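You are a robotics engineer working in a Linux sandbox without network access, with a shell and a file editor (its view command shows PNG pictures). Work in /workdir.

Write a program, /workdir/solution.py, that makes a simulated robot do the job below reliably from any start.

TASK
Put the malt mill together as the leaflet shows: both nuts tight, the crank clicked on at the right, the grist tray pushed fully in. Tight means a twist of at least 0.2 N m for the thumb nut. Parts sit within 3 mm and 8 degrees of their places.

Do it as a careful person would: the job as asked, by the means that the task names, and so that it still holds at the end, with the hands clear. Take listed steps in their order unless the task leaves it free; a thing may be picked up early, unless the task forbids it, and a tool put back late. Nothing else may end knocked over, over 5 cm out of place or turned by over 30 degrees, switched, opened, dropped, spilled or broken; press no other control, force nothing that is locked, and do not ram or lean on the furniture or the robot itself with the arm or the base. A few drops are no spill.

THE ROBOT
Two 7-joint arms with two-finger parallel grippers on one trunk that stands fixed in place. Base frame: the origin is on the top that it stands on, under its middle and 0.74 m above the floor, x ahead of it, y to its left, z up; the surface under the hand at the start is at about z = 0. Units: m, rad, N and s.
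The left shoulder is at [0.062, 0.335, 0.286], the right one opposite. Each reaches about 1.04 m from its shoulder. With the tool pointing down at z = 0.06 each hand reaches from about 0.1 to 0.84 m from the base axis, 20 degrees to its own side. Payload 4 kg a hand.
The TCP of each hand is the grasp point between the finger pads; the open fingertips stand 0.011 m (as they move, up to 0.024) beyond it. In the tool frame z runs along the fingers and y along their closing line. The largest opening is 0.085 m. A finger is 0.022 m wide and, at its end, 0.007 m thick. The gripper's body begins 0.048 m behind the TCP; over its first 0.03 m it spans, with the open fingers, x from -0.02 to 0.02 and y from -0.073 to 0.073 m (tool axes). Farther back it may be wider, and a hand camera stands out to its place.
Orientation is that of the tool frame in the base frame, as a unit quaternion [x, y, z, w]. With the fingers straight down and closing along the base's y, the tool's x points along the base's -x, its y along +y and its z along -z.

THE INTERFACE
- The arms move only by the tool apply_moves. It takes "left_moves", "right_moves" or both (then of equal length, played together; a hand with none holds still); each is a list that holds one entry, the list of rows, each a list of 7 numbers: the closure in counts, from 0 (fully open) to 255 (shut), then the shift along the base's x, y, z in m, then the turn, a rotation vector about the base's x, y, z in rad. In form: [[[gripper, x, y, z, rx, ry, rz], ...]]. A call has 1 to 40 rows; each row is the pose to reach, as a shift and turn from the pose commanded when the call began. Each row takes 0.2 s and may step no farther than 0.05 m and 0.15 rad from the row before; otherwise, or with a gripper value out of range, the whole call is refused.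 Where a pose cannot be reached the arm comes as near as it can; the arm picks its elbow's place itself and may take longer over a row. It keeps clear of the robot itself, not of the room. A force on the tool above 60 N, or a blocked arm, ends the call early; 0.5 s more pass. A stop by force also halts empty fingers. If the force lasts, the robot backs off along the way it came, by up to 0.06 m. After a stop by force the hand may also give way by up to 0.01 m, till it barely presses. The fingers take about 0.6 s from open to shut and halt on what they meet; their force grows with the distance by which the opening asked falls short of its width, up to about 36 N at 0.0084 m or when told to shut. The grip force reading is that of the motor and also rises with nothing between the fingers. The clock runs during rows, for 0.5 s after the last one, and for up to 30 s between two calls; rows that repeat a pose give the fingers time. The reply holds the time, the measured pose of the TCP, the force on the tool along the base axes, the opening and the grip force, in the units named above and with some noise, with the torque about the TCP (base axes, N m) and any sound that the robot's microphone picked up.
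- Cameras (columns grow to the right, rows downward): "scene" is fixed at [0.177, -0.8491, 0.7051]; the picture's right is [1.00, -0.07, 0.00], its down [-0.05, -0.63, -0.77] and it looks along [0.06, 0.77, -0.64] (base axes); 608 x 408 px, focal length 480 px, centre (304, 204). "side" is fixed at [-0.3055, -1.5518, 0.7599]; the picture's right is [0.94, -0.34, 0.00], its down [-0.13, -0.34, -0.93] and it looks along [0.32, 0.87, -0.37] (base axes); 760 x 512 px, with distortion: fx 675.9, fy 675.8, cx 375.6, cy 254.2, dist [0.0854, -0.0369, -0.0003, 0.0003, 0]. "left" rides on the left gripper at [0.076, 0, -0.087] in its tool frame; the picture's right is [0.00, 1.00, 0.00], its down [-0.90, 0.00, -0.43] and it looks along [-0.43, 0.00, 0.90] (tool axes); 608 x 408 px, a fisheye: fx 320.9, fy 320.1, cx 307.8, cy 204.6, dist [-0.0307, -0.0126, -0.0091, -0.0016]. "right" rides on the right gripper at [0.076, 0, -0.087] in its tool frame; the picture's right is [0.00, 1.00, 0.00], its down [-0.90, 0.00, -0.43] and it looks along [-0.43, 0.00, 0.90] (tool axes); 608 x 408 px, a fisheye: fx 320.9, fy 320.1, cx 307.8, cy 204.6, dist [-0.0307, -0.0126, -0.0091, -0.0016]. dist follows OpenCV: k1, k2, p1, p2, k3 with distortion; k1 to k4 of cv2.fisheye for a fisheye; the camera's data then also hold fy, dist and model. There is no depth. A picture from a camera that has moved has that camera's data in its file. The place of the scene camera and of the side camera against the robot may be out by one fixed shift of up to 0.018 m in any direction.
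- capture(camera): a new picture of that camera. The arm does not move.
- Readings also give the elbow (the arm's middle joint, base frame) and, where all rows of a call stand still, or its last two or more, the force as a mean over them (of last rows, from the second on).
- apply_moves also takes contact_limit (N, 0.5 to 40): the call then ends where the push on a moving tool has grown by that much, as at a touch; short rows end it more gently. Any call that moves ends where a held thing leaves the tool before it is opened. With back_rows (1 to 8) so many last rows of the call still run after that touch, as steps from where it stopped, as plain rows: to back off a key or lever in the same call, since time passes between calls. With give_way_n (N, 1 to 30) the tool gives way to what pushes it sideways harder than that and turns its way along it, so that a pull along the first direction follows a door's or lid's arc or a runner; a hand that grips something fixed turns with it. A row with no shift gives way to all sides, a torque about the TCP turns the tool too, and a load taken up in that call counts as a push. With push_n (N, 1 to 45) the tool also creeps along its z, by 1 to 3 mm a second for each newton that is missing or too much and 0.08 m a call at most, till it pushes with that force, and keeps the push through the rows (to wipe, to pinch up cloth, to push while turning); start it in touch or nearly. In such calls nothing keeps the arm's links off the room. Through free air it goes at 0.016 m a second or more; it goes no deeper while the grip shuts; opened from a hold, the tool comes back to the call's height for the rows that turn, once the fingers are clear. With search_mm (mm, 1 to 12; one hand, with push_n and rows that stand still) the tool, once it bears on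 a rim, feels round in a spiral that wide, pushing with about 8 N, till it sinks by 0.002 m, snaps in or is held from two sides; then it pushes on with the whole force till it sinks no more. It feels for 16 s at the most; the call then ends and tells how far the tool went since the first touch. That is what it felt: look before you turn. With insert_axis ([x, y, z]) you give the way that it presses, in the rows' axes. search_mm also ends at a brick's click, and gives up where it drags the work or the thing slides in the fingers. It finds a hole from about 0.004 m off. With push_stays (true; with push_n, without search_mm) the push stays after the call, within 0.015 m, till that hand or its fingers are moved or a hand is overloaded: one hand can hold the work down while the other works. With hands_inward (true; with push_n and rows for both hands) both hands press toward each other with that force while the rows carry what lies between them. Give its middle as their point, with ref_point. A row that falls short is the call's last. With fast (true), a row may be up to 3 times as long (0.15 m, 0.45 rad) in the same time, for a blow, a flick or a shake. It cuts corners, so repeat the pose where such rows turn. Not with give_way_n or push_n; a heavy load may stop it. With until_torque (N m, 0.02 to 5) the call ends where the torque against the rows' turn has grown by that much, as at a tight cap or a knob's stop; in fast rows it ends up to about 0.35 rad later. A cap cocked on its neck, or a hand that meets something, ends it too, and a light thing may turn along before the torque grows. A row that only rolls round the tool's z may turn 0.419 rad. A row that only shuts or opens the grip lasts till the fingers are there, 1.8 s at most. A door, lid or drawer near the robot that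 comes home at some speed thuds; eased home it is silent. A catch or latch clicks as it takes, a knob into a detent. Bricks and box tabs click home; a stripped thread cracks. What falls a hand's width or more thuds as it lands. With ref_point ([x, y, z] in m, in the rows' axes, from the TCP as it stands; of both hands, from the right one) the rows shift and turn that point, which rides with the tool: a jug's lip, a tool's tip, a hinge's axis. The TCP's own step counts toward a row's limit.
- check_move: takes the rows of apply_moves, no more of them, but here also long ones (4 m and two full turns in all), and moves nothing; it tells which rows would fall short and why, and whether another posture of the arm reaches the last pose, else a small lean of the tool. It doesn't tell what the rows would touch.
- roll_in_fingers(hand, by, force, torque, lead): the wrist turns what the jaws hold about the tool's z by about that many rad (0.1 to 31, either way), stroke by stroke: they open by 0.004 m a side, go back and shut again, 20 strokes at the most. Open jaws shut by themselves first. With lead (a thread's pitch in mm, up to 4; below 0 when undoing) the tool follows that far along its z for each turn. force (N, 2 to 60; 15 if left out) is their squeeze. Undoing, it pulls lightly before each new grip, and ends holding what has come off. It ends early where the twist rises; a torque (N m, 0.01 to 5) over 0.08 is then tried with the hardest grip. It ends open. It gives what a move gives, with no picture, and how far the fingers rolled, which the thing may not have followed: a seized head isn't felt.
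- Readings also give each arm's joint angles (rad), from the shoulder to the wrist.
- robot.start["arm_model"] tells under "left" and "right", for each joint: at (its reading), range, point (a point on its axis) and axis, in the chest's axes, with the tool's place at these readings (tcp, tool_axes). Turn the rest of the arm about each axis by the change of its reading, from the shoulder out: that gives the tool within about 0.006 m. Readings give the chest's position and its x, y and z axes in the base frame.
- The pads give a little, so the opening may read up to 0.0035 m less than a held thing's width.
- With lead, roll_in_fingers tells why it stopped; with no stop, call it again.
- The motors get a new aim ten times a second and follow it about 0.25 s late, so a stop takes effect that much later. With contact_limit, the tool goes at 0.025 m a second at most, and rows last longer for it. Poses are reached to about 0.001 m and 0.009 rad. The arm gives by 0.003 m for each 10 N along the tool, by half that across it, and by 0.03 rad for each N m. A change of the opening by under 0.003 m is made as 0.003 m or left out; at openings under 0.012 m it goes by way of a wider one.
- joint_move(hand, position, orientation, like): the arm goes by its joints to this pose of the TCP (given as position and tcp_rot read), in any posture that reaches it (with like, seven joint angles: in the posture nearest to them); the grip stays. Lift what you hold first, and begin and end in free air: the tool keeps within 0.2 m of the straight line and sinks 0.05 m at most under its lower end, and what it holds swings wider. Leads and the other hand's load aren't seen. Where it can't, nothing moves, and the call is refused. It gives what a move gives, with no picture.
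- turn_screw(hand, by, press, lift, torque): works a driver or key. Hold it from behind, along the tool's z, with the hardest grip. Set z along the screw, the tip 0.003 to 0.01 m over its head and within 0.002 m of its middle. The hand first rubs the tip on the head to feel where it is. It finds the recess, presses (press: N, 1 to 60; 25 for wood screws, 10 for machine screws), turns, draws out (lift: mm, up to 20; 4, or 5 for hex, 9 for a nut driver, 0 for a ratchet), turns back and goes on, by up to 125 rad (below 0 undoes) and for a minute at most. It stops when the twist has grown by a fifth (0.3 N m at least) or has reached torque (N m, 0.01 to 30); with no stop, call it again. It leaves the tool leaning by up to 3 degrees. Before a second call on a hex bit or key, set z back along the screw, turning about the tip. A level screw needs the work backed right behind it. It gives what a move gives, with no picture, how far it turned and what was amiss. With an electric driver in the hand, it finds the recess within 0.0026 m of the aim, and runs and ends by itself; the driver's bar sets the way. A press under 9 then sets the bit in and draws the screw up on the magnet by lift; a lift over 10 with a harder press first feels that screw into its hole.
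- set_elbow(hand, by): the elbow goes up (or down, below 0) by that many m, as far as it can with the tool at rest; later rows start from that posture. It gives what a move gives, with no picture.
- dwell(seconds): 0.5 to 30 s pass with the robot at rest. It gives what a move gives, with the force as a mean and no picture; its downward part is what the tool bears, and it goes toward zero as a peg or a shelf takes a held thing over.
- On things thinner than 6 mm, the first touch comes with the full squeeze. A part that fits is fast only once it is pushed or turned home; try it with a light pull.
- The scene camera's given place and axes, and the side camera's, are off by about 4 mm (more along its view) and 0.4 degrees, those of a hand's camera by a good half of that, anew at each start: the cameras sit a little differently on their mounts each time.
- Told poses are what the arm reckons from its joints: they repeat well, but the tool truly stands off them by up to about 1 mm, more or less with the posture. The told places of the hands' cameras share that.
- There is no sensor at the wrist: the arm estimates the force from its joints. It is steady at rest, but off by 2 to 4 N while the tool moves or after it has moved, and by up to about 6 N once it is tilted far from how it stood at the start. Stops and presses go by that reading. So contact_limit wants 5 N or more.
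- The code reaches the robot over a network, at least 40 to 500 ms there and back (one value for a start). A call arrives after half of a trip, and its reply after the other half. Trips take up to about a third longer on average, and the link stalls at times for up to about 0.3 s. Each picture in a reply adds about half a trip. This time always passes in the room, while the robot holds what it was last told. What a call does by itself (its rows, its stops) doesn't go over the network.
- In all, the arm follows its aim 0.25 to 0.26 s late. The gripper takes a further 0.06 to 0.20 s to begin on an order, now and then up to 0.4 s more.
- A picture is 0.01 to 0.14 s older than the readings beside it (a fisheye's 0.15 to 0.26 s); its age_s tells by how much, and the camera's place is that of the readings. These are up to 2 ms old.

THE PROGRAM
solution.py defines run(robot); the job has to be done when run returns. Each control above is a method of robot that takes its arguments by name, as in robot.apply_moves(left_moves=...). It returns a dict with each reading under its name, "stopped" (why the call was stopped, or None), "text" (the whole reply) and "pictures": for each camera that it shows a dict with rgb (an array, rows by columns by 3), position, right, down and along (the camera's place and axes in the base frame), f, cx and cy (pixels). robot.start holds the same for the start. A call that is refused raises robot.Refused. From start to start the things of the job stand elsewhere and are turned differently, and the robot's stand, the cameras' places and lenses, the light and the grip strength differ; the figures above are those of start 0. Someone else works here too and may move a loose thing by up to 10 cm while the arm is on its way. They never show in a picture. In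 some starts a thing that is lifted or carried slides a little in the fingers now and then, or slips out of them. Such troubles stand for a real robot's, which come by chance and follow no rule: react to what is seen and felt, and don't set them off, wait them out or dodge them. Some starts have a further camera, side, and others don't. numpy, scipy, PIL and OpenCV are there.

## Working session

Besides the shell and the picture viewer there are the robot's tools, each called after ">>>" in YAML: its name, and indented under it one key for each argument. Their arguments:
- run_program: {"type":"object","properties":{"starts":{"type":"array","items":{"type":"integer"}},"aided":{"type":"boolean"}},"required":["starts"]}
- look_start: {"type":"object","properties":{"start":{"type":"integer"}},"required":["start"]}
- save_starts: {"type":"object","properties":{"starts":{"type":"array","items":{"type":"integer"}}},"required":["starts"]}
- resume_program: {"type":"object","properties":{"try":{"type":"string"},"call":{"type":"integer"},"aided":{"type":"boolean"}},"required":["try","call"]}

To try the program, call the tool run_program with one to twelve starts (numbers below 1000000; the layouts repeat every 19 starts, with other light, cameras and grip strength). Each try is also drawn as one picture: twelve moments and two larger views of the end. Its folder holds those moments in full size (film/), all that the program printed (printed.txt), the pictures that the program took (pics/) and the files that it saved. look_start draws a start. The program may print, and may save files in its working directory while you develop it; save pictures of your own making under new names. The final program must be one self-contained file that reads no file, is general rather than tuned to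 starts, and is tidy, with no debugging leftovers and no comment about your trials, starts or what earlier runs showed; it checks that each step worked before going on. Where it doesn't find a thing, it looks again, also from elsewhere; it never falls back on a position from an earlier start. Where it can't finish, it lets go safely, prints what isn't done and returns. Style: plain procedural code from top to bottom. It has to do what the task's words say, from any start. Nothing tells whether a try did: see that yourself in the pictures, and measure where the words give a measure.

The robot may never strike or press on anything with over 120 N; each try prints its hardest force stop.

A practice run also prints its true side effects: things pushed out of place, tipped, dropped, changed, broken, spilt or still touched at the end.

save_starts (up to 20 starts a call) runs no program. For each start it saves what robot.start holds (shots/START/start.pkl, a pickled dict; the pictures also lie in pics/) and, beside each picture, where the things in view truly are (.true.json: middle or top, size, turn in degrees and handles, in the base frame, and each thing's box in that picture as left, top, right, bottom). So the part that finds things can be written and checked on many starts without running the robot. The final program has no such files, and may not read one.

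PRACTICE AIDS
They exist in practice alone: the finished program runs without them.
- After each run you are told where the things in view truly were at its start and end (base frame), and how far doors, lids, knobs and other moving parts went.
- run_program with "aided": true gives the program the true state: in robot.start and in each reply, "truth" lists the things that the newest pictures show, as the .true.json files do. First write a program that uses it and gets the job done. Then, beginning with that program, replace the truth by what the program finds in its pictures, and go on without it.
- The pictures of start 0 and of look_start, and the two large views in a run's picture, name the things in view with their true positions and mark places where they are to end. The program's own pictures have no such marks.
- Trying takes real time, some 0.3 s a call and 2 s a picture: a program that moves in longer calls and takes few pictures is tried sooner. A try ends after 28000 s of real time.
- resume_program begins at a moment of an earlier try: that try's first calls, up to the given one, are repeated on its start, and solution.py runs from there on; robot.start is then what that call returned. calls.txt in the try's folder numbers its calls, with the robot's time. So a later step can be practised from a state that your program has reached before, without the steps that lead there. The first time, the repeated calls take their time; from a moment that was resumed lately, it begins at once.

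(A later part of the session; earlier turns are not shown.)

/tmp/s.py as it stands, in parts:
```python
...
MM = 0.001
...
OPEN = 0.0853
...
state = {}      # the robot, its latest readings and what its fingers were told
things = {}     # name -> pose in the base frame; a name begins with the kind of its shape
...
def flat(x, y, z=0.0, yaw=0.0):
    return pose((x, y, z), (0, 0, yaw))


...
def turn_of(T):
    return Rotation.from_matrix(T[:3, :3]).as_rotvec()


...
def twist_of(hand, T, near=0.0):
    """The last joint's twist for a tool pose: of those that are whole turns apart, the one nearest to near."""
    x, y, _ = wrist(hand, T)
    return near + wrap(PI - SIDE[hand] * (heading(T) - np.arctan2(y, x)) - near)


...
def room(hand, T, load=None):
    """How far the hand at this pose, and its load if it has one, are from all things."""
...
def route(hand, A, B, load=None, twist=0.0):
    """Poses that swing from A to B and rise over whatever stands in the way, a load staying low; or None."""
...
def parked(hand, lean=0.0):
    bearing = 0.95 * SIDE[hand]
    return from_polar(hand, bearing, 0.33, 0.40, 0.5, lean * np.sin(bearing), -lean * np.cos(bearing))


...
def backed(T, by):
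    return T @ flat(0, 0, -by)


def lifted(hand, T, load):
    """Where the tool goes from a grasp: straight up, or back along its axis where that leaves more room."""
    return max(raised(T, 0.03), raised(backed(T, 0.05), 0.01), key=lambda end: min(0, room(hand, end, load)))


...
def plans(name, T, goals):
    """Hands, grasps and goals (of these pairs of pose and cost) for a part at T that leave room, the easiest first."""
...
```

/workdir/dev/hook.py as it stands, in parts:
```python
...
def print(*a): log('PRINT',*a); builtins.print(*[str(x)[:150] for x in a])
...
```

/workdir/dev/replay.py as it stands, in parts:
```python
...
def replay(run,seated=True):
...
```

View /workdir/runs/048_start255/film.png

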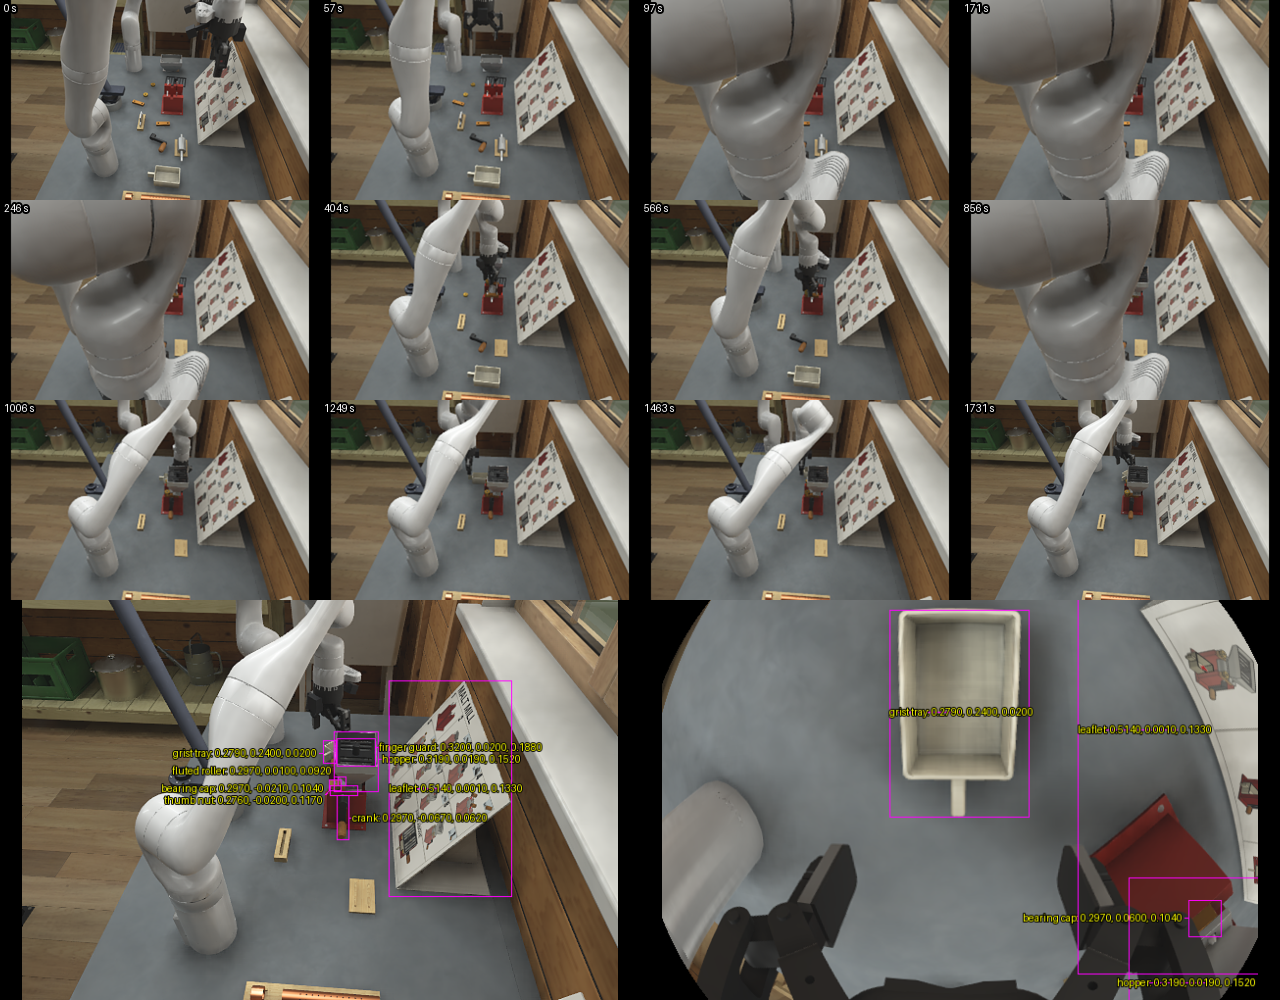

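```bash
cd /workdir; sed -n '1,3p' runs/048_start255/calls.txt | cut -c1-200; grep -n "" runs/048_start255/calls.txt | sed -n '480,854p' | cut -c1-110 | awk 'NR%6==0' | head -70; cat dev/replay.py; cat dev/sheet.py
```

```text
1 1.8 s apply_moves
2 2.9 s apply_moves
3 8.2 s apply_moves
485:485 1034.6 s apply_moves
491:491 1042.2 s apply_moves
497:497 1047.7 s check_move
503:503 1063.5 s apply_moves
509:509 1079.4 s apply_moves
515:515 1088.8 s apply_moves
521:521 1098.9 s apply_moves
527:527 1107.3 s apply_moves
533:533 1125.7 s apply_moves
539:539 1134.5 s apply_moves
545:545 1145.3 s capture
551:551 1158.1 s joint_move
557:557 1165.8 s check_move
563:563 1185.4 s apply_moves
569:569 1199.7 s apply_moves
575:575 1213.2 s apply_moves
581:581 1246.2 s capture
587:587 1257.0 s apply_moves
593:593 1264.5 s apply_moves
599:599 1272.5 s check_move
605:605 1283.1 s apply_moves
611:611 1292.1 s apply_moves
617:617 1301.3 s apply_moves
623:623 1307.3 s check_move
629:629 1322.8 s joint_move
635:635 1331.0 s apply_moves
641:641 1348.4 s apply_moves
647:647 1357.0 s apply_moves
653:653 1364.5 s check_move
659:659 1383.0 s capture
665:665 1398.8 s apply_moves
671:671 1406.2 s apply_moves
677:677 1416.1 s capture
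683:683 1427.2 s apply_moves
689:689 1435.6 s apply_moves
695:695 1442.9 s apply_moves
701:701 1451.6 s apply_moves
707:707 1459.1 s apply_moves
713:713 1470.1 s apply_moves
719:719 1479.2 s apply_moves
725:725 1486.6 s apply_moves
731:731 1504.4 s apply_moves
737:737 1514.0 s apply_moves
743:743 1521.2 s apply_moves
749:749 1531.8 s check_move
755:755 1540.4 s check_move
761:761 1555.1 s check_move
767:767 1578.5 s apply_moves
773:773 1591.9 s check_move
779:779 1607.8 s apply_moves
785:785 1618.0 s apply_moves
791:791 1626.5 s check_move
797:797 1639.7 s apply_moves
803:803 1645.1 s check_move
809:809 1662.3 s capture
815:815 1674.2 s apply_moves
821:821 1681.9 s apply_moves
827:827 1694.2 s apply_moves
833:833 1703.0 s apply_moves
839:839 1711.2 s apply_moves
845:845 1718.6 s check_move
851:851 1725.9 s apply_moves
# replay(run): survey of a self-contained try from its pictures (cached); returns its views by picture number
exec(open('/workdir/dev/load.py').read())
import os
def replay(run,seated=True):
    V=pic_views(run); f=f'/workdir/dev/cache_{run}.pkl'; things.clear(); hi=V[:6]
    if os.path.exists(f): laid,state['mount']=pickle.load(open(f,'rb')); things.update(laid)
    else:
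        things['trunk']=np.eye(4); state['mount']={h:np.eye(4) for h in SIDE}
        find_frame(hi); find_leaflet(hi); calibrate('right',hi[4:]+V[6:9]); calibrate('left',hi[1:3]+V[9:12]); find_leaflet(hi); find_parts(hi)
        laid=dict(things); pickle.dump((laid,state['mount']),open(f,'wb'))
    state['laid out']=laid; state['overview']=hi
    if seated:
        for n in list(things):
            if kind_of(n) in SEATS: things[n]=things['frame']@flat(*np.array(SEATS[kind_of(n)][0][n.endswith('2')])*MM*[1,1,110/116 if 'nut' in n else 1])
        things['crank']=on_shaft(0)
    return {v['id']:v for v in V}
FLIP=pose((0,0,0.04),PI*X)
# sheet.py run first last [cols] [scale]: tile a try's hand pictures with call numbers in that range
exec(open('/workdir/dev/load.py').read())
import sys
run,a,b=sys.argv[1],int(sys.argv[2]),int(sys.argv[3]); cols=int(sys.argv[4]) if len(sys.argv)>4 else 5; sc=float(sys.argv[5]) if len(sys.argv)>5 else 0.5
V=[v for v in pic_views(run) if a<=v['id']<=b]; tiles=[]
for v in V:
    im=cv2.resize(v['rgb'][::-1,::-1,::-1],None,fx=sc,fy=sc,interpolation=cv2.INTER_AREA).copy()
    cv2.putText(im,f"{v['id']}{v['hand'][0]} "+','.join(f'{x/MM:.0f}' for x in v['tool'][:3,3]),(3,14),0,0.5,(0,255,0),1); tiles.append(im)
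tiles+=[tiles[0]*0]*(-len(tiles)%cols)
cv2.imwrite('/workdir/pics/v.png',np.vstack([np.hstack(tiles[i:i+cols]) for i in range(0,len(tiles),cols)])); print(len(V))
```

```bash
cd /workdir; cat src/e_find.py; cat /tmp/t12.py
```

```text
# ---------------------------------------------------------------- finding things

LYING = [4 * MM, 4 * MM, 0, 0, 0, 0.08]
ASKEW = [4 * MM, 4 * MM, 4 * MM, 0.08, 0.08, 0.08]
YELLOW = {"cap": (0.4, 1), "nut": (0.4, 1), "rack": (0.4, 1), "plate": (0, 0.8), "roller": (0, 0.4)}
STANDS = {"roller": "cradle", "plate": "rack"}
SURE = {"roller": 0.28, "crank": 0.38, "guard": 0.36, "hopper": 0.42, "tray": 0.45, "plate": 0.45, "nut": 0.48}
TILTS = [tilt * np.array([np.cos(a), np.sin(a), 0]) for tilt in np.linspace(0, PI, 13)
         for a in np.linspace(0, 2 * PI, max(1, 4 * round(5 * np.sin(tilt))), endpoint=False)]


def square(point, half):
    return point[0] - half, point[0] + half, point[1] - half, point[1] + half


def yellow_share(name, views, T):
    """How much of the top of a thing at this pose has the colour of brass, copper or wood."""
    points = apply(T, shape(kind_of(name))["points"])
    top = points[points[:, 2] > points[:, 2].max() - 3 * MM]
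    top = 0.7 * top + 0.3 * top.mean(0)
    colours = []
    for view in views:
        pixels = pixels_of(view, top[in_sight(view, name, top)]).round().astype(int)
        colours += [view["rgb"][v, u] / 1.0 for u, v in pixels]
    return np.mean([red > 1.25 * blue + 10 for red, _, blue in colours] or 0)


def plausible(name, views, T):
    """Whether a part at this pose would keep out of the table and of the other things, and has its colour."""
    kind, points = kind_of(name), apply(T, shape(kind_of(name))["points"])
    sunk = min(gaps(points, shape(kind_of(other)), at, 0).min() for other, at in things.items()
               if other not in (name, STANDS.get(kind), "trunk", "leaflet"))
    least, most = YELLOW.get(kind, (0, 1))
    return sunk > -3.5 * MM and points[:, 2].min() > -1.8 * MM and least <= yellow_share(name, views, T) <= most


def lies_still(name, T):
    """Whether a part at this pose has its middle over the places where it touches the table or other things."""
    body, near = shape(kind_of(name)), 3.5 * MM
    points = apply(T, body["skin"])
    touches = [points[points[:, 2] < 2 * MM]]
    for other, at in things.items():
        corners = apply(at, shape(kind_of(other))["skin"])
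        touches += [points[gaps(points, shape(kind_of(other)), at, near) < near],
                    corners[gaps(corners, body, T, near) < near]]
    touches = np.float32(np.vstack(touches)[:, :2] / MM)
    return (len(touches) > 0 and points[:, 2].min() > -2 * MM
            and cv2.pointPolygonTest(cv2.convexHull(touches), points.mean(0)[:2] / MM, True) > -6)


def best_first(found):
    return sorted(found, key=lambda hit: -hit[0])


def distinct(name, found, apart):
    """Of scored poses, the best first, those that differ from every better one by at least that much."""
    kept = []
    for score, T in best_first(found):
        marks = np.vstack([bounds(name, T), apply(T, shape(kind_of(name))["points"].mean(0))])
        if all(np.abs(marks - other).max() > apart for other in kept):
            kept.append(marks)
            yield score, T


def search(name, views, area, lying, count=8):
    """The places in an area where the views may show a part that lies in one of these ways, as (merit, pose)."""
    found = []
    for score, T in candidates(name, lying, views, area, np.arange(0, 2 * PI, 0.1), count):
        T, backing = fit(name, views, T, LYING)
        found.append((score * backing, T))
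    return best_first(found)


def overview(hand, shift=0.0):
    """Tool poses high over a hand's half of the table."""
    return [aim((x - shift, (y - shift) * SIDE[hand], 0.36), SIDE[hand] * PI / 2)
            for x, y in ((0.34, 0.34), (0.42, 0.15), (0.25, -0.03))]


def look_from(hand, choices):
    """One picture for each list of tool poses, from the first of them that the hand can get to."""
    use(hand)
    set_fingers(hand, OPEN)
    views = []
    for poses in choices:
        for T in poses:
            way = strain(hand, T) < 0.5 and room(hand, T) > 0.02 and clear_way(hand, T)
            if way:
                play(hand, way)
                views.append(look(hand))
                break
    return views


def look_round(point, away):
    """Pictures of a point from three sides and about that far away."""
    def facing(yaw, height, share):
        at = point + share * ([0.3, 0, point[2]] - point) + height * Z
        lean = np.cross(-Z, (point - at) / np.linalg.norm(point - at))
        return pose(at, lean) @ aim((0, 0, 0), yaw)

    def unhandy(hand):
        return abs(np.hypot(*(point - shoulder(hand))[:2]) - 0.42) - 0.06 * (hand == state["busy"])

    hand = min(SIDE, key=unhandy)
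    return look_from(hand, [[facing(SIDE[hand] * (yaw + aside), away + more, share) for share, more, aside
                             in product((0, 0.25, 0.5), (0, 0.06, 0.14), (0, 0.6, -0.6))] for yaw in (0.5, 2.3, 4.1)])


def find_frame(views):
    """Note where the frame stands, and with it the fixed things around; returns whether the views show it."""
    fits = [fit("frame", views, T, LYING)
            for _, T in candidates("frame", [np.eye(4)], views, (0.2, 0.5, -0.25, 0.25), (-0.1, 0, 0.1), 3)]
    T = max(fits, key=lambda found: found[1])[0]
    if sum(fit("frame", [view], T, LYING, 4)[1] > 0.35 for view in views) >= 2:
        things.update(frame=T, wall=T, pipework=T)
    return "frame" in things


def find_leaflet(views):
    """Note where the leaflet stands behind the frame."""
    def best(found, slack):
        fits = [(score, *fit("leaflet", views, T, [0.02, 0.02, 0, 0, 0, 0.05], slack)) for score, T in found]
        return best_first([(score * backing, T) for score, T, backing in fits])[0][1]

    x, y = things["frame"][:2, 3]
    area = x + 0.07, x + 0.18, y - 0.15, y + 0.15
    T = best(candidates("leaflet", [np.eye(4)], views, area, np.linspace(-0.2, 0.2, 21), 12), 14)
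    things["leaflet"] = best([(1, T @ flat(dx, 0)) for dx in np.arange(-0.016, 0.041, 0.008)], 0)


def find_parts(views):
    """Note where the parts lie as they were laid out, the roller on its cradle and the plate in its rack."""
    y = things["frame"][1, 3]
    for name in ("hopper", "tray", "guard", "roller", "crank", "rack", "cap 1", "cap 2", "nut 1", "nut 2"):
        rest = raised(rests(name)[0], 5.5 * MM * (name == "roller"))
        for merit, T in search(name, views, (0.04, 0.64, y - 0.42, y + 0.45), [rest]):
            if merit > 0.12 and name not in things and plausible(name, views, T):
                things[name] = T
        if name == "roller" and name in things:
            things["cradle"] = raised(things[name], -rest[2, 3])
        if name == "rack" and name in things:
            things["plate"] = raised(things[name], 4 * MM)


def survey():
    """Find the mill and its parts, and learn how each hand's camera sits."""
    for hand in SIDE:
        bearing, radius, _, twist = polar(hand, tool(hand), twist_now(hand))[:4]
        move(hand, from_polar(hand, bearing, min(radius, 0.36), 0.42, twist, 0, 0))
    for shift in (0.0, 0.04, -0.04):
        high = {}
        for hand in SIDE:
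            use(hand)
            by_joints(hand, raised(overview(hand, shift)[0], 0.02))
            high[hand] = look_from(hand, [[T] for T in overview(hand, shift)])
        views = high["left"] + high["right"]
        if find_frame(views):
            break
    else:
        raise Stuck("the mill's frame was not found")
    find_leaflet(views)
    for hand in ("right", "left"):
        close = look_from(hand, [[things["frame"] @ flat(0, 0, 0, SIDE[hand] * yaw) @ aim((0.014, 0, z))
                                  for z in (0.175, 0.2)] for yaw in (0, 2.1, 4.2)])
        calibrate(hand, high[hand][1:] + close)
    find_leaflet(views)
    find_parts(views)
    state.update({"overview": views, "laid out": dict(things)})


def freshness(name, views, T):
    """The share of the edges of a thing at this pose that fall on fresh pixels."""
    points = shape(kind_of(name))["points"]
    pixels = [pixels_of(view, apply(T, points[visible(view, name, T)])).round().astype(int) for view in views]
    return np.mean([view["fresh"][v, u] for view, those in zip(views, pixels) for u, v in those] or not views)


def look_again():
    """The first overview taken anew, fresh only where it has changed. Parts that were knocked about are noted anew."""
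    views = []
    for before in sorted(state["overview"], key=lambda view: view["hand"] != state["busy"]):
        for view in look_from(before["hand"], [[before["tool"]]]):
            note_changes(view, before)
            views.append(view)
    moved = [name for name, T in things.items() if kind_of(name) in PINCHES and T[2, 3] < 0.06
             and freshness(name, views, T) > 0.6]
    for name, was in [(name, things.pop(name)) for name in moved]:
        for merit, T in search(name, views, square(was[:, 3], 0.2), [flat(*-was[:2, 3]) @ was] + rests(name), 3):
            if merit > 0.1 and name not in things and plausible(name, views, T):
                things[name] = T
    return views


def rounds_for(name):
    """Ever new sets of views over the table, fresh where a missing part may show in them."""
    if name in state["laid out"]:
        first = box(*((bounds(name, state["laid out"][name]) / MM + [[-5], [5]]).T.ravel()))
        views = look_again()
        for view in views:
            cv2.fillConvexPoly(view["fresh"], cv2.convexHull(pixels_of(view, first).round().astype(np.int32)), 1)
        yield views
    for shift in (0.04, -0.04):
        views = [view for hand in SIDE for view in look_from(hand, [[T] for T in overview(hand, shift)])]
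        note_known(views)
        yield views


def closely(name, far, last, middle, half, lift):
    """The merit and the pose of a part within half of this place and up to lift above the table, however it leans.

    Close views show its edges; the far ones bear out that it did not lie there at first. It was last known at last."""
    def rated(T, spread):
        T, backing = fit(name, views, T, spread)
        T = righted(name, T)
        liking, free = (1, fit(name, views, T, ASKEW)[0]) if spread is LYING else (0.85 + 0.05 * T[2, 2], T)
        liking *= 1 if lies_still(name, free) else 0.7
        return plausible(name, views, T) * liking * backing * freshness(name, far, T), T

    views, area, level = look_round(middle, 0.13), square(middle, half), rests(name)
    if not views:
        return 0, None
    note_known(views)
    lying = [T for _, T in search(name, views, area, level, 2)]
    tilted = [on_table(name, turn) for turn in TILTS]
    found = candidates(name, level + tilted, views, area, np.arange(0, 2 * PI, 0.14), 1, lift)
    found[len(level):] = islice(distinct(name, found[len(level):], 4 * MM), 24)
    leaning = lying[:3] + [T for _, T in found]
    if last is not None and last[2, 3] > 0.06 and np.hypot(*(last[:2, 3] - middle[:2])) < half:
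        leaning += [raised(last, by) @ pose(turn=turn) for by in np.arange(-0.048, 0.013, 0.006)
                    for turn in product((0, 0.1, -0.1), (0, 0.1, -0.1), [0])]
    leaning = [rated(fit(name, views, T, ASKEW, 6)[0], ASKEW) for T in leaning]
    finalists = [(T, LYING) for _, T in islice(distinct(name, [rated(T, LYING) for T in lying], MM), 2)]
    finalists += [(T, ASKEW) for _, T in islice(distinct(name, leaning, 2 * MM), 4)]
    if kind_of(name) == "nut":
        finalists += [(T @ pose((0, 0, 18 * MM), PI * X), spread) for T, spread in finalists if abs(T[2, 2]) < 0.9]
    if name in state["laid out"] and distance(state["laid out"][name], pose(middle)) < 0.05:
        finalists.append((state["laid out"][name], LYING))
    found = []
    for T, spread in finalists:
        things[name] = T
        note_known(views, name)
        del things[name]
        found.append(rated(T @ OVER if turned_over(name, views, T) else T, spread))
    return best_first(found)[0]


def suspects(name, views):
    """The likeliest places of a part on the table, and the mill: each as its middle, half its width and its height."""
    found = [(merit, T) for merit, T in search(name, views, (0.0, 0.7, -0.6, 0.6), rests(name), 4)
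             if merit > 0.005 and all(gap(shape(kind_of(name)), T, shape(kind), things[kind], 0) > -0.01
                                      for kind in ("wall", "pipework"))]
    places = [(merit, bounds(name, T).mean(0), 0.03, 0.025) for merit, T in islice(distinct(name, found, 0.04), 3)]
    top = max(bounds(kind, things[kind])[1, 2] for kind in ("frame", "hopper") if kind in things)
    return [place[1:] for place in best_first(places + [(0.06, apply(things["frame"], (0, 0, top - 0.04)), 0.07, top)])]


def find_again(name):
    """Look over the table for a part that is not where it was, and make sure of it from close by."""
    last, sure, best = things.pop(name, None), SURE.get(kind_of(name), 0.55), (0, None)
    for views in rounds_for(name):
        for place in suspects(name, views):
            if best[0] < 0.8 * sure:
                best = best_first([best, closely(name, views, last, *place)])[0]
        if best[0] > 0.5 * sure:
            things[name] = best[1]
            return
    raise Stuck("it was not found")
exec(open('/workdir/dev/load.py').read())
def seat(upto):
    for n in upto: things[n]=things['frame']@flat(*np.array(SEATS[kind_of(n)][0][n.endswith('2')])*MM*[1,1,110/116 if 'nut' in n else 1])
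def ch(name,goals,off):
    refused=0
    for hand,way,goal in plans(name,things[name],goals):
        take,put=things[name]@way['tool'],goal@way['tool']; above=flat(*off)@put; load={**way,'name':name}
        a=route(hand,lifted(hand,take,load),above,load,twist_of(hand,take)); b=route(hand,backed(put,0.07),parked(hand),twist=twist_of(hand,put))
        if a and b:
            back=route(hand,above,lifted(hand,take,load),load,twist_of(hand,above))
            g=lambda P:round(min(gap(hand_shape(round(way['width']/MM)),T,shape('hopper'),things['hopper'],0.03) for T in P)/MM,1)
            return hand[0],round(way['cost'],1),'ref',refused,'lean',round(np.degrees(np.arccos(min(1,-put[2,2])))),'gap',g([put]),g(a),back and g(back)
        refused+=1
        if refused>30: return 'refused'
for k in range(6,19):
    things.clear(); things.update(true_layout(k)); things['pipework']=things['frame']
    state.update(busy='right',load=None,readings={'left_width':OPEN,'right_width':OPEN})
    seat(['roller','plate','cap 1','cap 2','nut 1','nut 2','hopper'])
    r=[ch('guard',[(things['frame']@flat(0.021,0,0.174,y),0) for y in (0,PI)],0.034*Z)]
    seat(['guard']); way=things['frame'][:3,1]
    r.append(ch('crank',[(on_shaft(l+a),abs(a)/2) for l,a in product((PI/2,-PI/2),(0,0.2,-0.2))],-0.032*way))
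    things['crank']=on_shaft(0)
    r.append(ch('tray',[(things['frame']@flat(-0.027,0,0.01),0)],-0.072*X))
    lo=[[(round(strain(h,T),1),round(room(h,T)/MM)) for T in [things["frame"] @ aim((0.021, 0, 0.27), yaw) for yaw in (0,0.8,-0.8)]] for h in SIDE]
    print(k,*r,[[s<0.5 and q>20 for s,q in l].count(True) for l in lo],flush=True)
```

```bash
cd /workdir; python3 dev/sheet.py 048_start255 440 854 8 0.4; cat dev/load.py
```

```text
47
import glob,pickle,time
for _f in sorted(glob.glob('/workdir/src/[a-z]_*.py')): exec(compile(open(_f).read(),_f,'exec'))
np.set_printoptions(precision=4, suppress=True, linewidth=200)
def brief(h,tag=''):
    r=state['readings']; print(tag,h[0],'t',r['t'],'p',r[h+'_position'],'tw',round(twist_now(h),1),round(polar(h,tool(h))[3],1),'F',r[h+'_force'],'T',r[h+'_ft_torque'],'w',r[h+'_width'],'q',np.round(r[h+'_joint angles'],1),(r['stopped'] or '')[:90],r.pop('heard',''))
def where(name):
    r=state['robot'].capture(camera='scene'); print('   truth',name,[(t['centre'],t['yaw'],t['tilt'],t['foot_top_z']) for t in r.get('truth',[]) if name in t['name']])
SHOTS=[]
def shot(h,name=None):
    r=state['robot'].capture(camera=h); p=r['pictures'][h]
    SHOTS.append((name,h,p,{k:v for k,v in {**state['readings'],**r}.items() if k not in('pictures','text')}))
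def dump(name='shots.pkl'): pickle.dump(SHOTS,open(name,'wb'))
def begin(robot):
    state.update(robot=robot,readings=dict(robot.start),closure={h:float(np.clip(255*(1-robot.start[h+'_width']/0.0853),0,255)) for h in SIDE},busy='right',mount={h:np.eye(4) for h in SIDE})
def from_truth(L):
    out={}; D=np.radians
    for t in L:
        x,y,z=t['centre']; a=D(t['yaw']); n=t['name'].split()[-1]
        if n=='roller': out[n]=flat(x,y+0.0115,0.0225); out['cradle']=flat(x,y+0.0115); out['frame']=flat(x-0.049,y+0.2605); out['wall']=out['frame']; out['trunk']=np.eye(4)
        if n=='plate': out[n]=flat(x,y,0.004); out['rack']=flat(x,y)
        if n in('cap','nut'):
            k=n+' 1' if n+' 1' not in out else n+' 2'; out[k]=flat(x,y,0,a+PI/2)
        if n in('hopper','guard'): out[n]=flat(x,y,0,a+PI/2)
        if n=='crank': out[n]=flat(x,y,0.011,a)@flat(-0.030,0.0315)
        if n=='tray': out[n]=flat(x,y,0,a+PI/2)@flat(0.0115,0)
        if n=='leaflet' and y>-0.25: out[n]=flat(x,y,0,a+PI/2)@flat(-0.0965,0)
    return out
def true_layout(k):
    import sys; sys.path.insert(0,'/workdir/dev'); from lay import layout
    return from_truth(layout(k%19).values())

def pack(views): return [{k:v for k,v in w.items() if k!='image'} for w in views]
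def unpack(views):
    for v in views: v['image']=cv2.GaussianBlur(v['rgb'].astype(np.float32),(0,0),0.6); v['fresh']=np.ones(v['rgb'].shape[:2],np.float32)
    return views
def draw(view,items,scale=2,gamma=1.0):
    im=cv2.resize(view['rgb'][:,:,::-1],None,fx=scale,fy=scale,interpolation=cv2.INTER_CUBIC)
    im=(255*(im/255.)**gamma).astype(np.uint8)
    for name,T in items:
        i=visible(view,name,T)
        for u,v in (project(view,apply(inv(camera(view))@T,shape(kind_of(name))['points'][i]))+0.5)*scale-0.5:
            cv2.circle(im,(int(u*16),int(v*16)),14,(0,255,0),-1,cv2.LINE_AA,4)
    return im[::-1,::-1].copy()
def start_no():
    import os; return int(os.getcwd().split('start')[-1])

def pic_views(run,limit=None):
    import json,os
    out=[]
    for f in sorted(glob.glob(f'/workdir/runs/{run}/pics/*.json'),key=lambda f:int(os.path.basename(f).split('_')[0]))[:limit]:
        n,h=os.path.basename(f)[:-5].split('_')[:2]
        if h not in SIDE or int(n)==0 or 'true' in f: continue
        v=json.load(open(f)); v['rgb']=cv2.imread(f[:-5]+'.png')[:,:,::-1].copy()
        axes=Rotation.from_matrix(np.stack([v['right'],v['down'],v['along']],1)); told=pose(v['position'],axes.as_rotvec())
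        cam=np.eye(4); cam[:3,:3]=Rotation.from_matrix(np.stack([[0,1,0],[-0.904,0,-0.4275],[-0.4275,0,0.904]],1)).as_matrix(); cam[:3,3]=(0.076,0,-0.087)
        v.update(hand=h,told=told,tool=told@inv(cam),width=85,id=int(n)); out.append(v)
    return unpack(out)
```

View /workdir/pics/v.png

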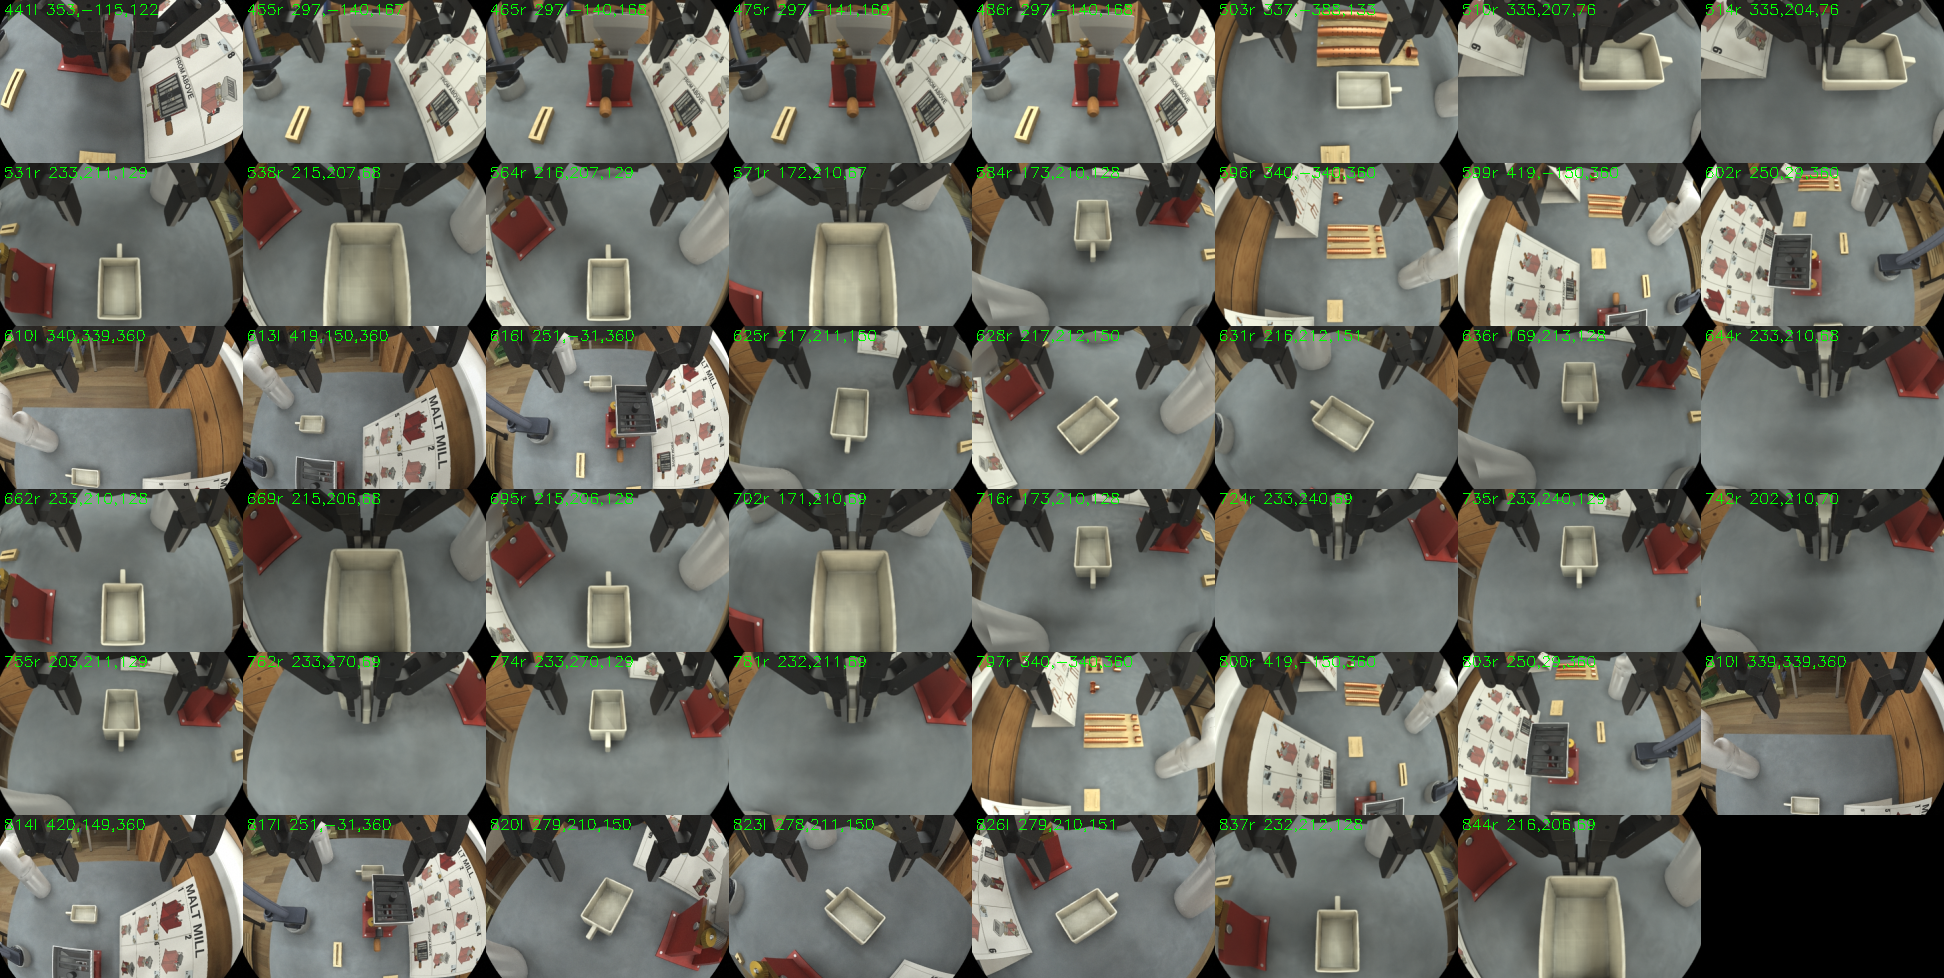

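```bash
cd /workdir; cat > /tmp/t30.py <<'EOF'
exec(open('/workdir/dev/replay.py').read())
V=replay('048_start255')
print({k:np.round(v[:3,3],4) for k,v in things.items()}, turn_of(things['frame']))
state.update(busy='right',load=None,readings={'left_width':OPEN,'right_width':OPEN})
name='tray'
for z in (0.013,0.01):
  for T in (flat(0.29,0.21),flat(0.23,0.21)):
    things['tray']=T
    goals=[(things['frame']@flat(-0.027,0,z),0)]; off=-0.072*X
    n=0
    for hand,way,goal in plans(name,things[name],goals):
        take,put=things[name]@way['tool'],goal@way['tool']; above=flat(*off)@put; load={**way,'name':name}
        a=route(hand,lifted(hand,take,load),above,load,twist_of(hand,take)); b=route(hand,backed(put,0.07),parked(hand),twist=twist_of(hand,put))
        print(z,hand,round(way['cost'],2),way['open'],'put',put[:3,3].round(3),put[:3,2].round(2),put[:3,0].round(2),'tw',round(twist_of(hand,take),2),round(twist_of(hand,put),2),'room above',round(room(hand,above,load)/MM,1),'room back',round(room(hand,backed(put,0.07))/MM,1),bool(a),bool(b))
        n+=1
        if n>12: break
    print('n',n)
EOF
python3 /tmp/t30.py
```

```text
{'trunk': array([0., 0., 0.]), 'frame': array([ 0.2975,  0.0189, -0.    ]), 'wall': array([0.2967, 0.0204, 0.    ]), 'pipework': array([0.2967, 0.0204, 0.    ]), 'leaflet': array([0.4186, 0.0036, 0.    ]), 'hopper': array([0.3185, 0.0189, 0.11  ]), 'tray': array([ 0.2938, -0.3661,  0.    ]), 'guard': array([0.3185, 0.0189, 0.174 ]), 'roller': array([0.2975, 0.0189, 0.0915]), 'cradle': array([ 0.3454, -0.2294,  0.    ]), 'crank': array([ 0.2976, -0.0361,  0.0915]), 'rack': array([ 0.165 , -0.1098,  0.    ]), 'plate': array([0.3185, 0.0189, 0.068 ]), 'cap 1': array([0.2975, 0.0589, 0.098 ]), 'cap 2': array([ 0.2976, -0.0211,  0.098 ]), 'nut 1':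 array([0.2765, 0.0589, 0.11  ]), 'nut 2': array([ 0.2766, -0.0211,  0.11  ])} [0.     0.     0.0011]
0.013 right 0.0 28 put [0.208 0.019 0.051] [ 0.2   0.   -0.98] [-0.98 -0.   -0.2 ] tw 1.76 1.81 room above -29.1 room back 27.0 False True
0.013 right 0.4 28 put [0.208 0.019 0.055] [ 0.2   0.   -0.98] [-0.98 -0.   -0.2 ] tw 1.76 1.81 room above -29.9 room back 27.2 False True
0.013 right 1.0 15 put [0.208 0.019 0.051] [ 0.2   0.   -0.98] [-0.98 -0.   -0.2 ] tw 1.76 1.81 room above -29.1 room back 27.0 False True
0.013 right 1.4 15 put [0.208 0.019 0.055] [ 0.2   0.   -0.98] [-0.98 -0.   -0.2 ] tw 1.76 1.81 room above -29.9 room back 27.2 False True
n 4
0.013 right 0.0 28 put [0.208 0.019 0.051] [ 0.2   0.   -0.98] [-0.98 -0.   -0.2 ] tw 1.65 1.81 room above -29.1 room back 27.0 False True
0.013 right 0.0 28 put [0.206 0.019 0.05 ] [ 0.38  0.   -0.92] [-0.92 -0.   -0.38] tw 1.54 1.64 room above -40.0 room back 1.9 False True
0.013 right 0.0 28 put [0.204 0.019 0.049] [ 0.56  0.   -0.83] [0.83 0.   0.56] tw -1.7 -1.66 room above -33.6 room back 10.5 False True
0.013 right 0.4 28 put [0.208 0.019 0.055] [ 0.2   0.   -0.98] [-0.98 -0.   -0.2 ] tw 1.65 1.81 room above -29.9 room back 27.2 False True
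0.013 right 0.4 28 put [0.204 0.019 0.054] [ 0.38  0.   -0.92] [-0.92 -0.   -0.38] tw 1.54 1.64 room above -41.5 room back 1.9 False True
0.013 right 0.4 28 put [0.201 0.019 0.052] [ 0.56  0.   -0.83] [0.83 0.   0.56] tw -1.7 -1.66 room above -32.7 room back 9.5 False True
0.013 right 1.0 15 put [0.208 0.019 0.051] [ 0.2   0.   -0.98] [-0.98 -0.   -0.2 ] tw 1.65 1.81 room above -29.1 room back 27.0 False True
0.013 right 1.0 15 put [0.206 0.019 0.05 ] [ 0.38  0.   -0.92] [-0.92 -0.   -0.38] tw 1.54 1.64 room above -40.0 room back 1.9 False True
0.013 right 1.0 15 put [0.204 0.019 0.049] [ 0.56  0.   -0.83] [0.83 0.   0.56] tw -1.7 -1.66 room above -33.6 room back 10.5 False True
0.013 right 1.4 15 put [0.208 0.019 0.055] [ 0.2   0.   -0.98] [-0.98 -0.   -0.2 ] tw 1.65 1.81 room above -29.9 room back 27.2 False True
0.013 right 1.4 15 put [0.204 0.019 0.054] [ 0.38  0.   -0.92] [-0.92 -0.   -0.38] tw 1.54 1.64 room above -41.5 room back 1.9 False True
0.013 right 1.4 15 put [0.201 0.019 0.052] [ 0.56  0.   -0.83] [0.83 0.   0.56] tw -1.7 -1.66 room above -32.7 room back 9.5 False True
n 12
0.01 right 0.0 28 put [0.208 0.019 0.048] [ 0.2   0.   -0.98] [-0.98 -0.   -0.2 ] tw 1.76 1.81 room above -29.1 room back 26.6 False True
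0.01 right 0.4 28 put [0.208 0.019 0.052] [ 0.2   0.   -0.98] [-0.98 -0.   -0.2 ] tw 1.76 1.81 room above -29.9 room back 26.8 False True
0.01 right 1.0 15 put [0.208 0.019 0.048] [ 0.2   0.   -0.98] [-0.98 -0.   -0.2 ] tw 1.76 1.81 room above -29.1 room back 26.6 False True
0.01 right 1.4 15 put [0.208 0.019 0.052] [ 0.2   0.   -0.98] [-0.98 -0.   -0.2 ] tw 1.76 1.81 room above -29.9 room back 26.8 False True
n 4
0.01 right 0.0 28 put [0.208 0.019 0.048] [ 0.2   0.   -0.98] [-0.98 -0.   -0.2 ] tw 1.65 1.81 room above -29.1 room back 26.6 False True
0.01 right 0.0 28 put [0.204 0.019 0.046] [ 0.56  0.   -0.83] [0.83 0.   0.56] tw -1.7 -1.66 room above -33.6 room back 10.0 False True
0.01 right 0.4 28 put [0.208 0.019 0.052] [ 0.2   0.   -0.98] [-0.98 -0.   -0.2 ] tw 1.65 1.81 room above -29.9 room back 26.8 False True
0.01 right 0.4 28 put [0.201 0.019 0.049] [ 0.56  0.   -0.83] [0.83 0.   0.56] tw -1.7 -1.66 room above -34.2 room back 8.3 False True
0.01 right 1.0 15 put [0.208 0.019 0.048] [ 0.2   0.   -0.98] [-0.98 -0.   -0.2 ] tw 1.65 1.81 room above -29.1 room back 26.6 False True
0.01 right 1.0 15 put [0.204 0.019 0.046] [ 0.56  0.   -0.83] [0.83 0.   0.56] tw -1.7 -1.66 room above -33.6 room back 10.0 False True
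0.01 right 1.4 15 put [0.208 0.019 0.052] [ 0.2   0.   -0.98] [-0.98 -0.   -0.2 ] tw 1.65 1.81 room above -29.9 room back 26.8 False True
0.01 right 1.4 15 put [0.201 0.019 0.049] [ 0.56  0.   -0.83] [0.83 0.   0.56] tw -1.7 -1.66 room above -34.2 room back 8.3 False True
n 8
```

```bash
cd /workdir; ls -d runs/*_start{27,46,103,122,141,160,179,198,217,236} 2>/dev/null; for r in runs/*_start217 runs/*_start236 runs/*_start198; do echo == $r; cat $r/printed.txt | tail -5; grep -n -i "tray" $r/log.txt | cut -c1-220 | head -20; done; ls dev
```

```text
runs/014_start27
runs/019_start46
runs/023_start103
runs/025_start103
runs/027_start122
runs/028_start122
runs/031_start141
runs/032_start160
runs/036_start179
runs/037_start179
runs/038_start179
runs/039_start198
runs/039_start217
runs/040_start198
runs/041_start217
runs/042_start236
== runs/039_start217
crank: the left hand has no clear way
crank: the left hand has no clear way
crank: the left hand has no clear way
crank: the left hand has no clear way
Not done (the crank could not be put on): crank, tray
5:  parts {'trunk': '(0.0,0.0)', 'frame': '(297.2,19.2)', 'wall': '(297.8,19.2)', 'pipework': '(297.8,19.2)', 'leaflet': '(418.8,1.2)', 'hopper': '(285.3,319.4)', 'tray': '(293.2,-366.7)', 'guard': '(315.5,211.8)', 'roll
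188:PRINT Not done (the crank could not be put on): crank, tray
== runs/041_start217
let_hang True
slide_in True
push_home True
196:persist t793.3 slide_in tray
197:  take t793.3 tray
198:  choose tray of 1 cpu 1.4 checks 0 None
199:  choose tray of 288 cpu 8.3 checks 10 ('right', 'lean', 0, 0, 'to', '(288.7,201.3,0.0)', 0)
200:  pick t793.3 tray right cost 0.5 w2
201:    fit tray v[5] b0.63 d(0.7,1.0,0.0) r(0.0,0.0,0.5) at(293.8,-365.8,0.0)
206:    fit tray v[6] m0.63 d(-1.1,-0.5,2.2) r(0.4,-0.6,0.4) at(287.4,200.9,27.9)
208:    fit tray v[7] m0.65 d(-0.1,0.2,0.2) r(0.2,-0.1,0.0) at(288.5,202.5,30.4)
212:  choose tray of 1 cpu 1.2 checks 2 ('right', 'lean', 0, 0, 'to', '(270.2,19.2,10.0)', 0)
213:  pick t841.4 tray right cost 0.0 w8
214:    fit tray v[8] b0.61 d(0.8,2.3,0.0) r(0.0,0.0,0.0) at(289.4,203.6,0.0)
218:    fit tray v[9] m0.44 d(-3.3,1.1,3.1) r(0.4,-2.2,0.4) at(202.9,18.8,8.6)
220:    fit tray v[10] m0.49 d(-1.5,-0.2,0.5) r(0.6,1.7,-0.2) at(198.4,20.3,7.3)
226:persist t879.7 push_home tray
228:  check_seat t889.5 right tray
229:    fit tray v[11] b0.57 d(-0.2,0.2,-0.7) r(-0.0,0.3,-0.2) at(298.1,19.4,3.3)
== runs/042_start236
The mill is put together.
== runs/039_start198
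crank: the left hand has no clear way
crank: the left hand has no clear way
crank: the left hand has no clear way
crank: the left hand has no clear way
Not done (the crank could not be put on): crank, tray
5:  parts {'trunk': '(0.0,0.0)', 'frame': '(296.8,21.1)', 'wall': '(298.7,22.7)', 'pipework': '(298.7,22.7)', 'leaflet': '(418.2,4.3)', 'hopper': '(284.3,320.9)', 'tray': '(294.9,-364.9)', 'guard': '(315.0,213.4)', 'roll
185:PRINT Not done (the crank could not be put on): crank, tray
== runs/040_start198
let_hang True
slide_in True
push_home True
79:persist t745.6 slide_in tray
80:  take t745.6 tray
81:  choose tray of 1 cpu 1.7 checks 0 None
82:  choose tray of 288 cpu 10.0 checks 10 ('right', 'lean', 0, 0, 'to', '(288.7,201.3,0.0)', 0)
83:  pick t745.6 tray right cost 0.5 w2
84:    fit tray v[2] b0.64 d(-0.3,-0.4,0.0) r(0.0,0.0,-0.1) at(294.7,-365.3,0.0)
89:    fit tray v[3] m0.67 d(-0.1,0.8,1.8) r(0.3,-0.1,-0.0) at(289.1,200.5,28.0)
93:  choose tray of 1 cpu 1.3 checks 2 ('right', 'lean', 0, 0, 'to', '(269.8,21.1,10.0)', 0)
94:  pick t795.2 tray right cost 0.0 w8
95:    fit tray v[4] b0.59 d(1.1,0.3,0.0) r(0.0,0.0,-0.2) at(289.8,201.6,0.0)
99:    fit tray v[5] m0.47 d(-1.9,1.1,0.8) r(0.0,-1.3,0.5) at(200.9,21.2,10.4)
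105:persist t832.0 push_home tray
107:  check_seat t842.3 right tray
108:    fit tray v[6] b0.56 d(1.8,-0.2,-0.6) r(-0.1,0.7,0.2) at(299.6,21.0,3.4)
__pycache__
base.py
c2.py
c3.py
c4.py
c5.py
c6.py
c7.py
c8.py
cache_043_start210.pkl
cache_043_start212.pkl
cache_043_start215.pkl
cache_048_start255.pkl
cal10.pkl
cal19.pkl
cal20.pkl
cal21.pkl
cal22.pkl
cal23.pkl
cal24.pkl
cal25.pkl
cal26.pkl
cal27.pkl
case.py
cases.py
crop.py
crops.py
d1.py
d2.py
digest.sh
drop.py
ed.py
f1.py
f2.py
g1.py
h1.py
h2.py
h3.py
h4.py
hang1.py
hook.py
k2.py
kin.py
lay.py
load.py
margins.py
mkstate.py
mont.py
mot.py
p1.py
p2.py
p3.py
p4.py
par_all.pkl
par_frame.pkl
pfit.py
pv.py
r1.py
replay.py
s1.py
s2.py
s3.py
sheet.py
show.py
solution_033.py
solution_042.py
solution_047.py
stage.pkl
state_033_start163.pkl
state_033_start169.pkl
t1.py
t10.py
t11.py
t12.py
t13.py
t14.py
t15.py
t16.py
t17.py
t2.py
t3.py
t4.py
t5.py
t6.py
t7.py
t8.py
t9.py
tray_stats.py
tri.py
vis.py
vw.py
x1.py
x2.pygrep: runs/042_start236/log.txt: No such file or directory
```

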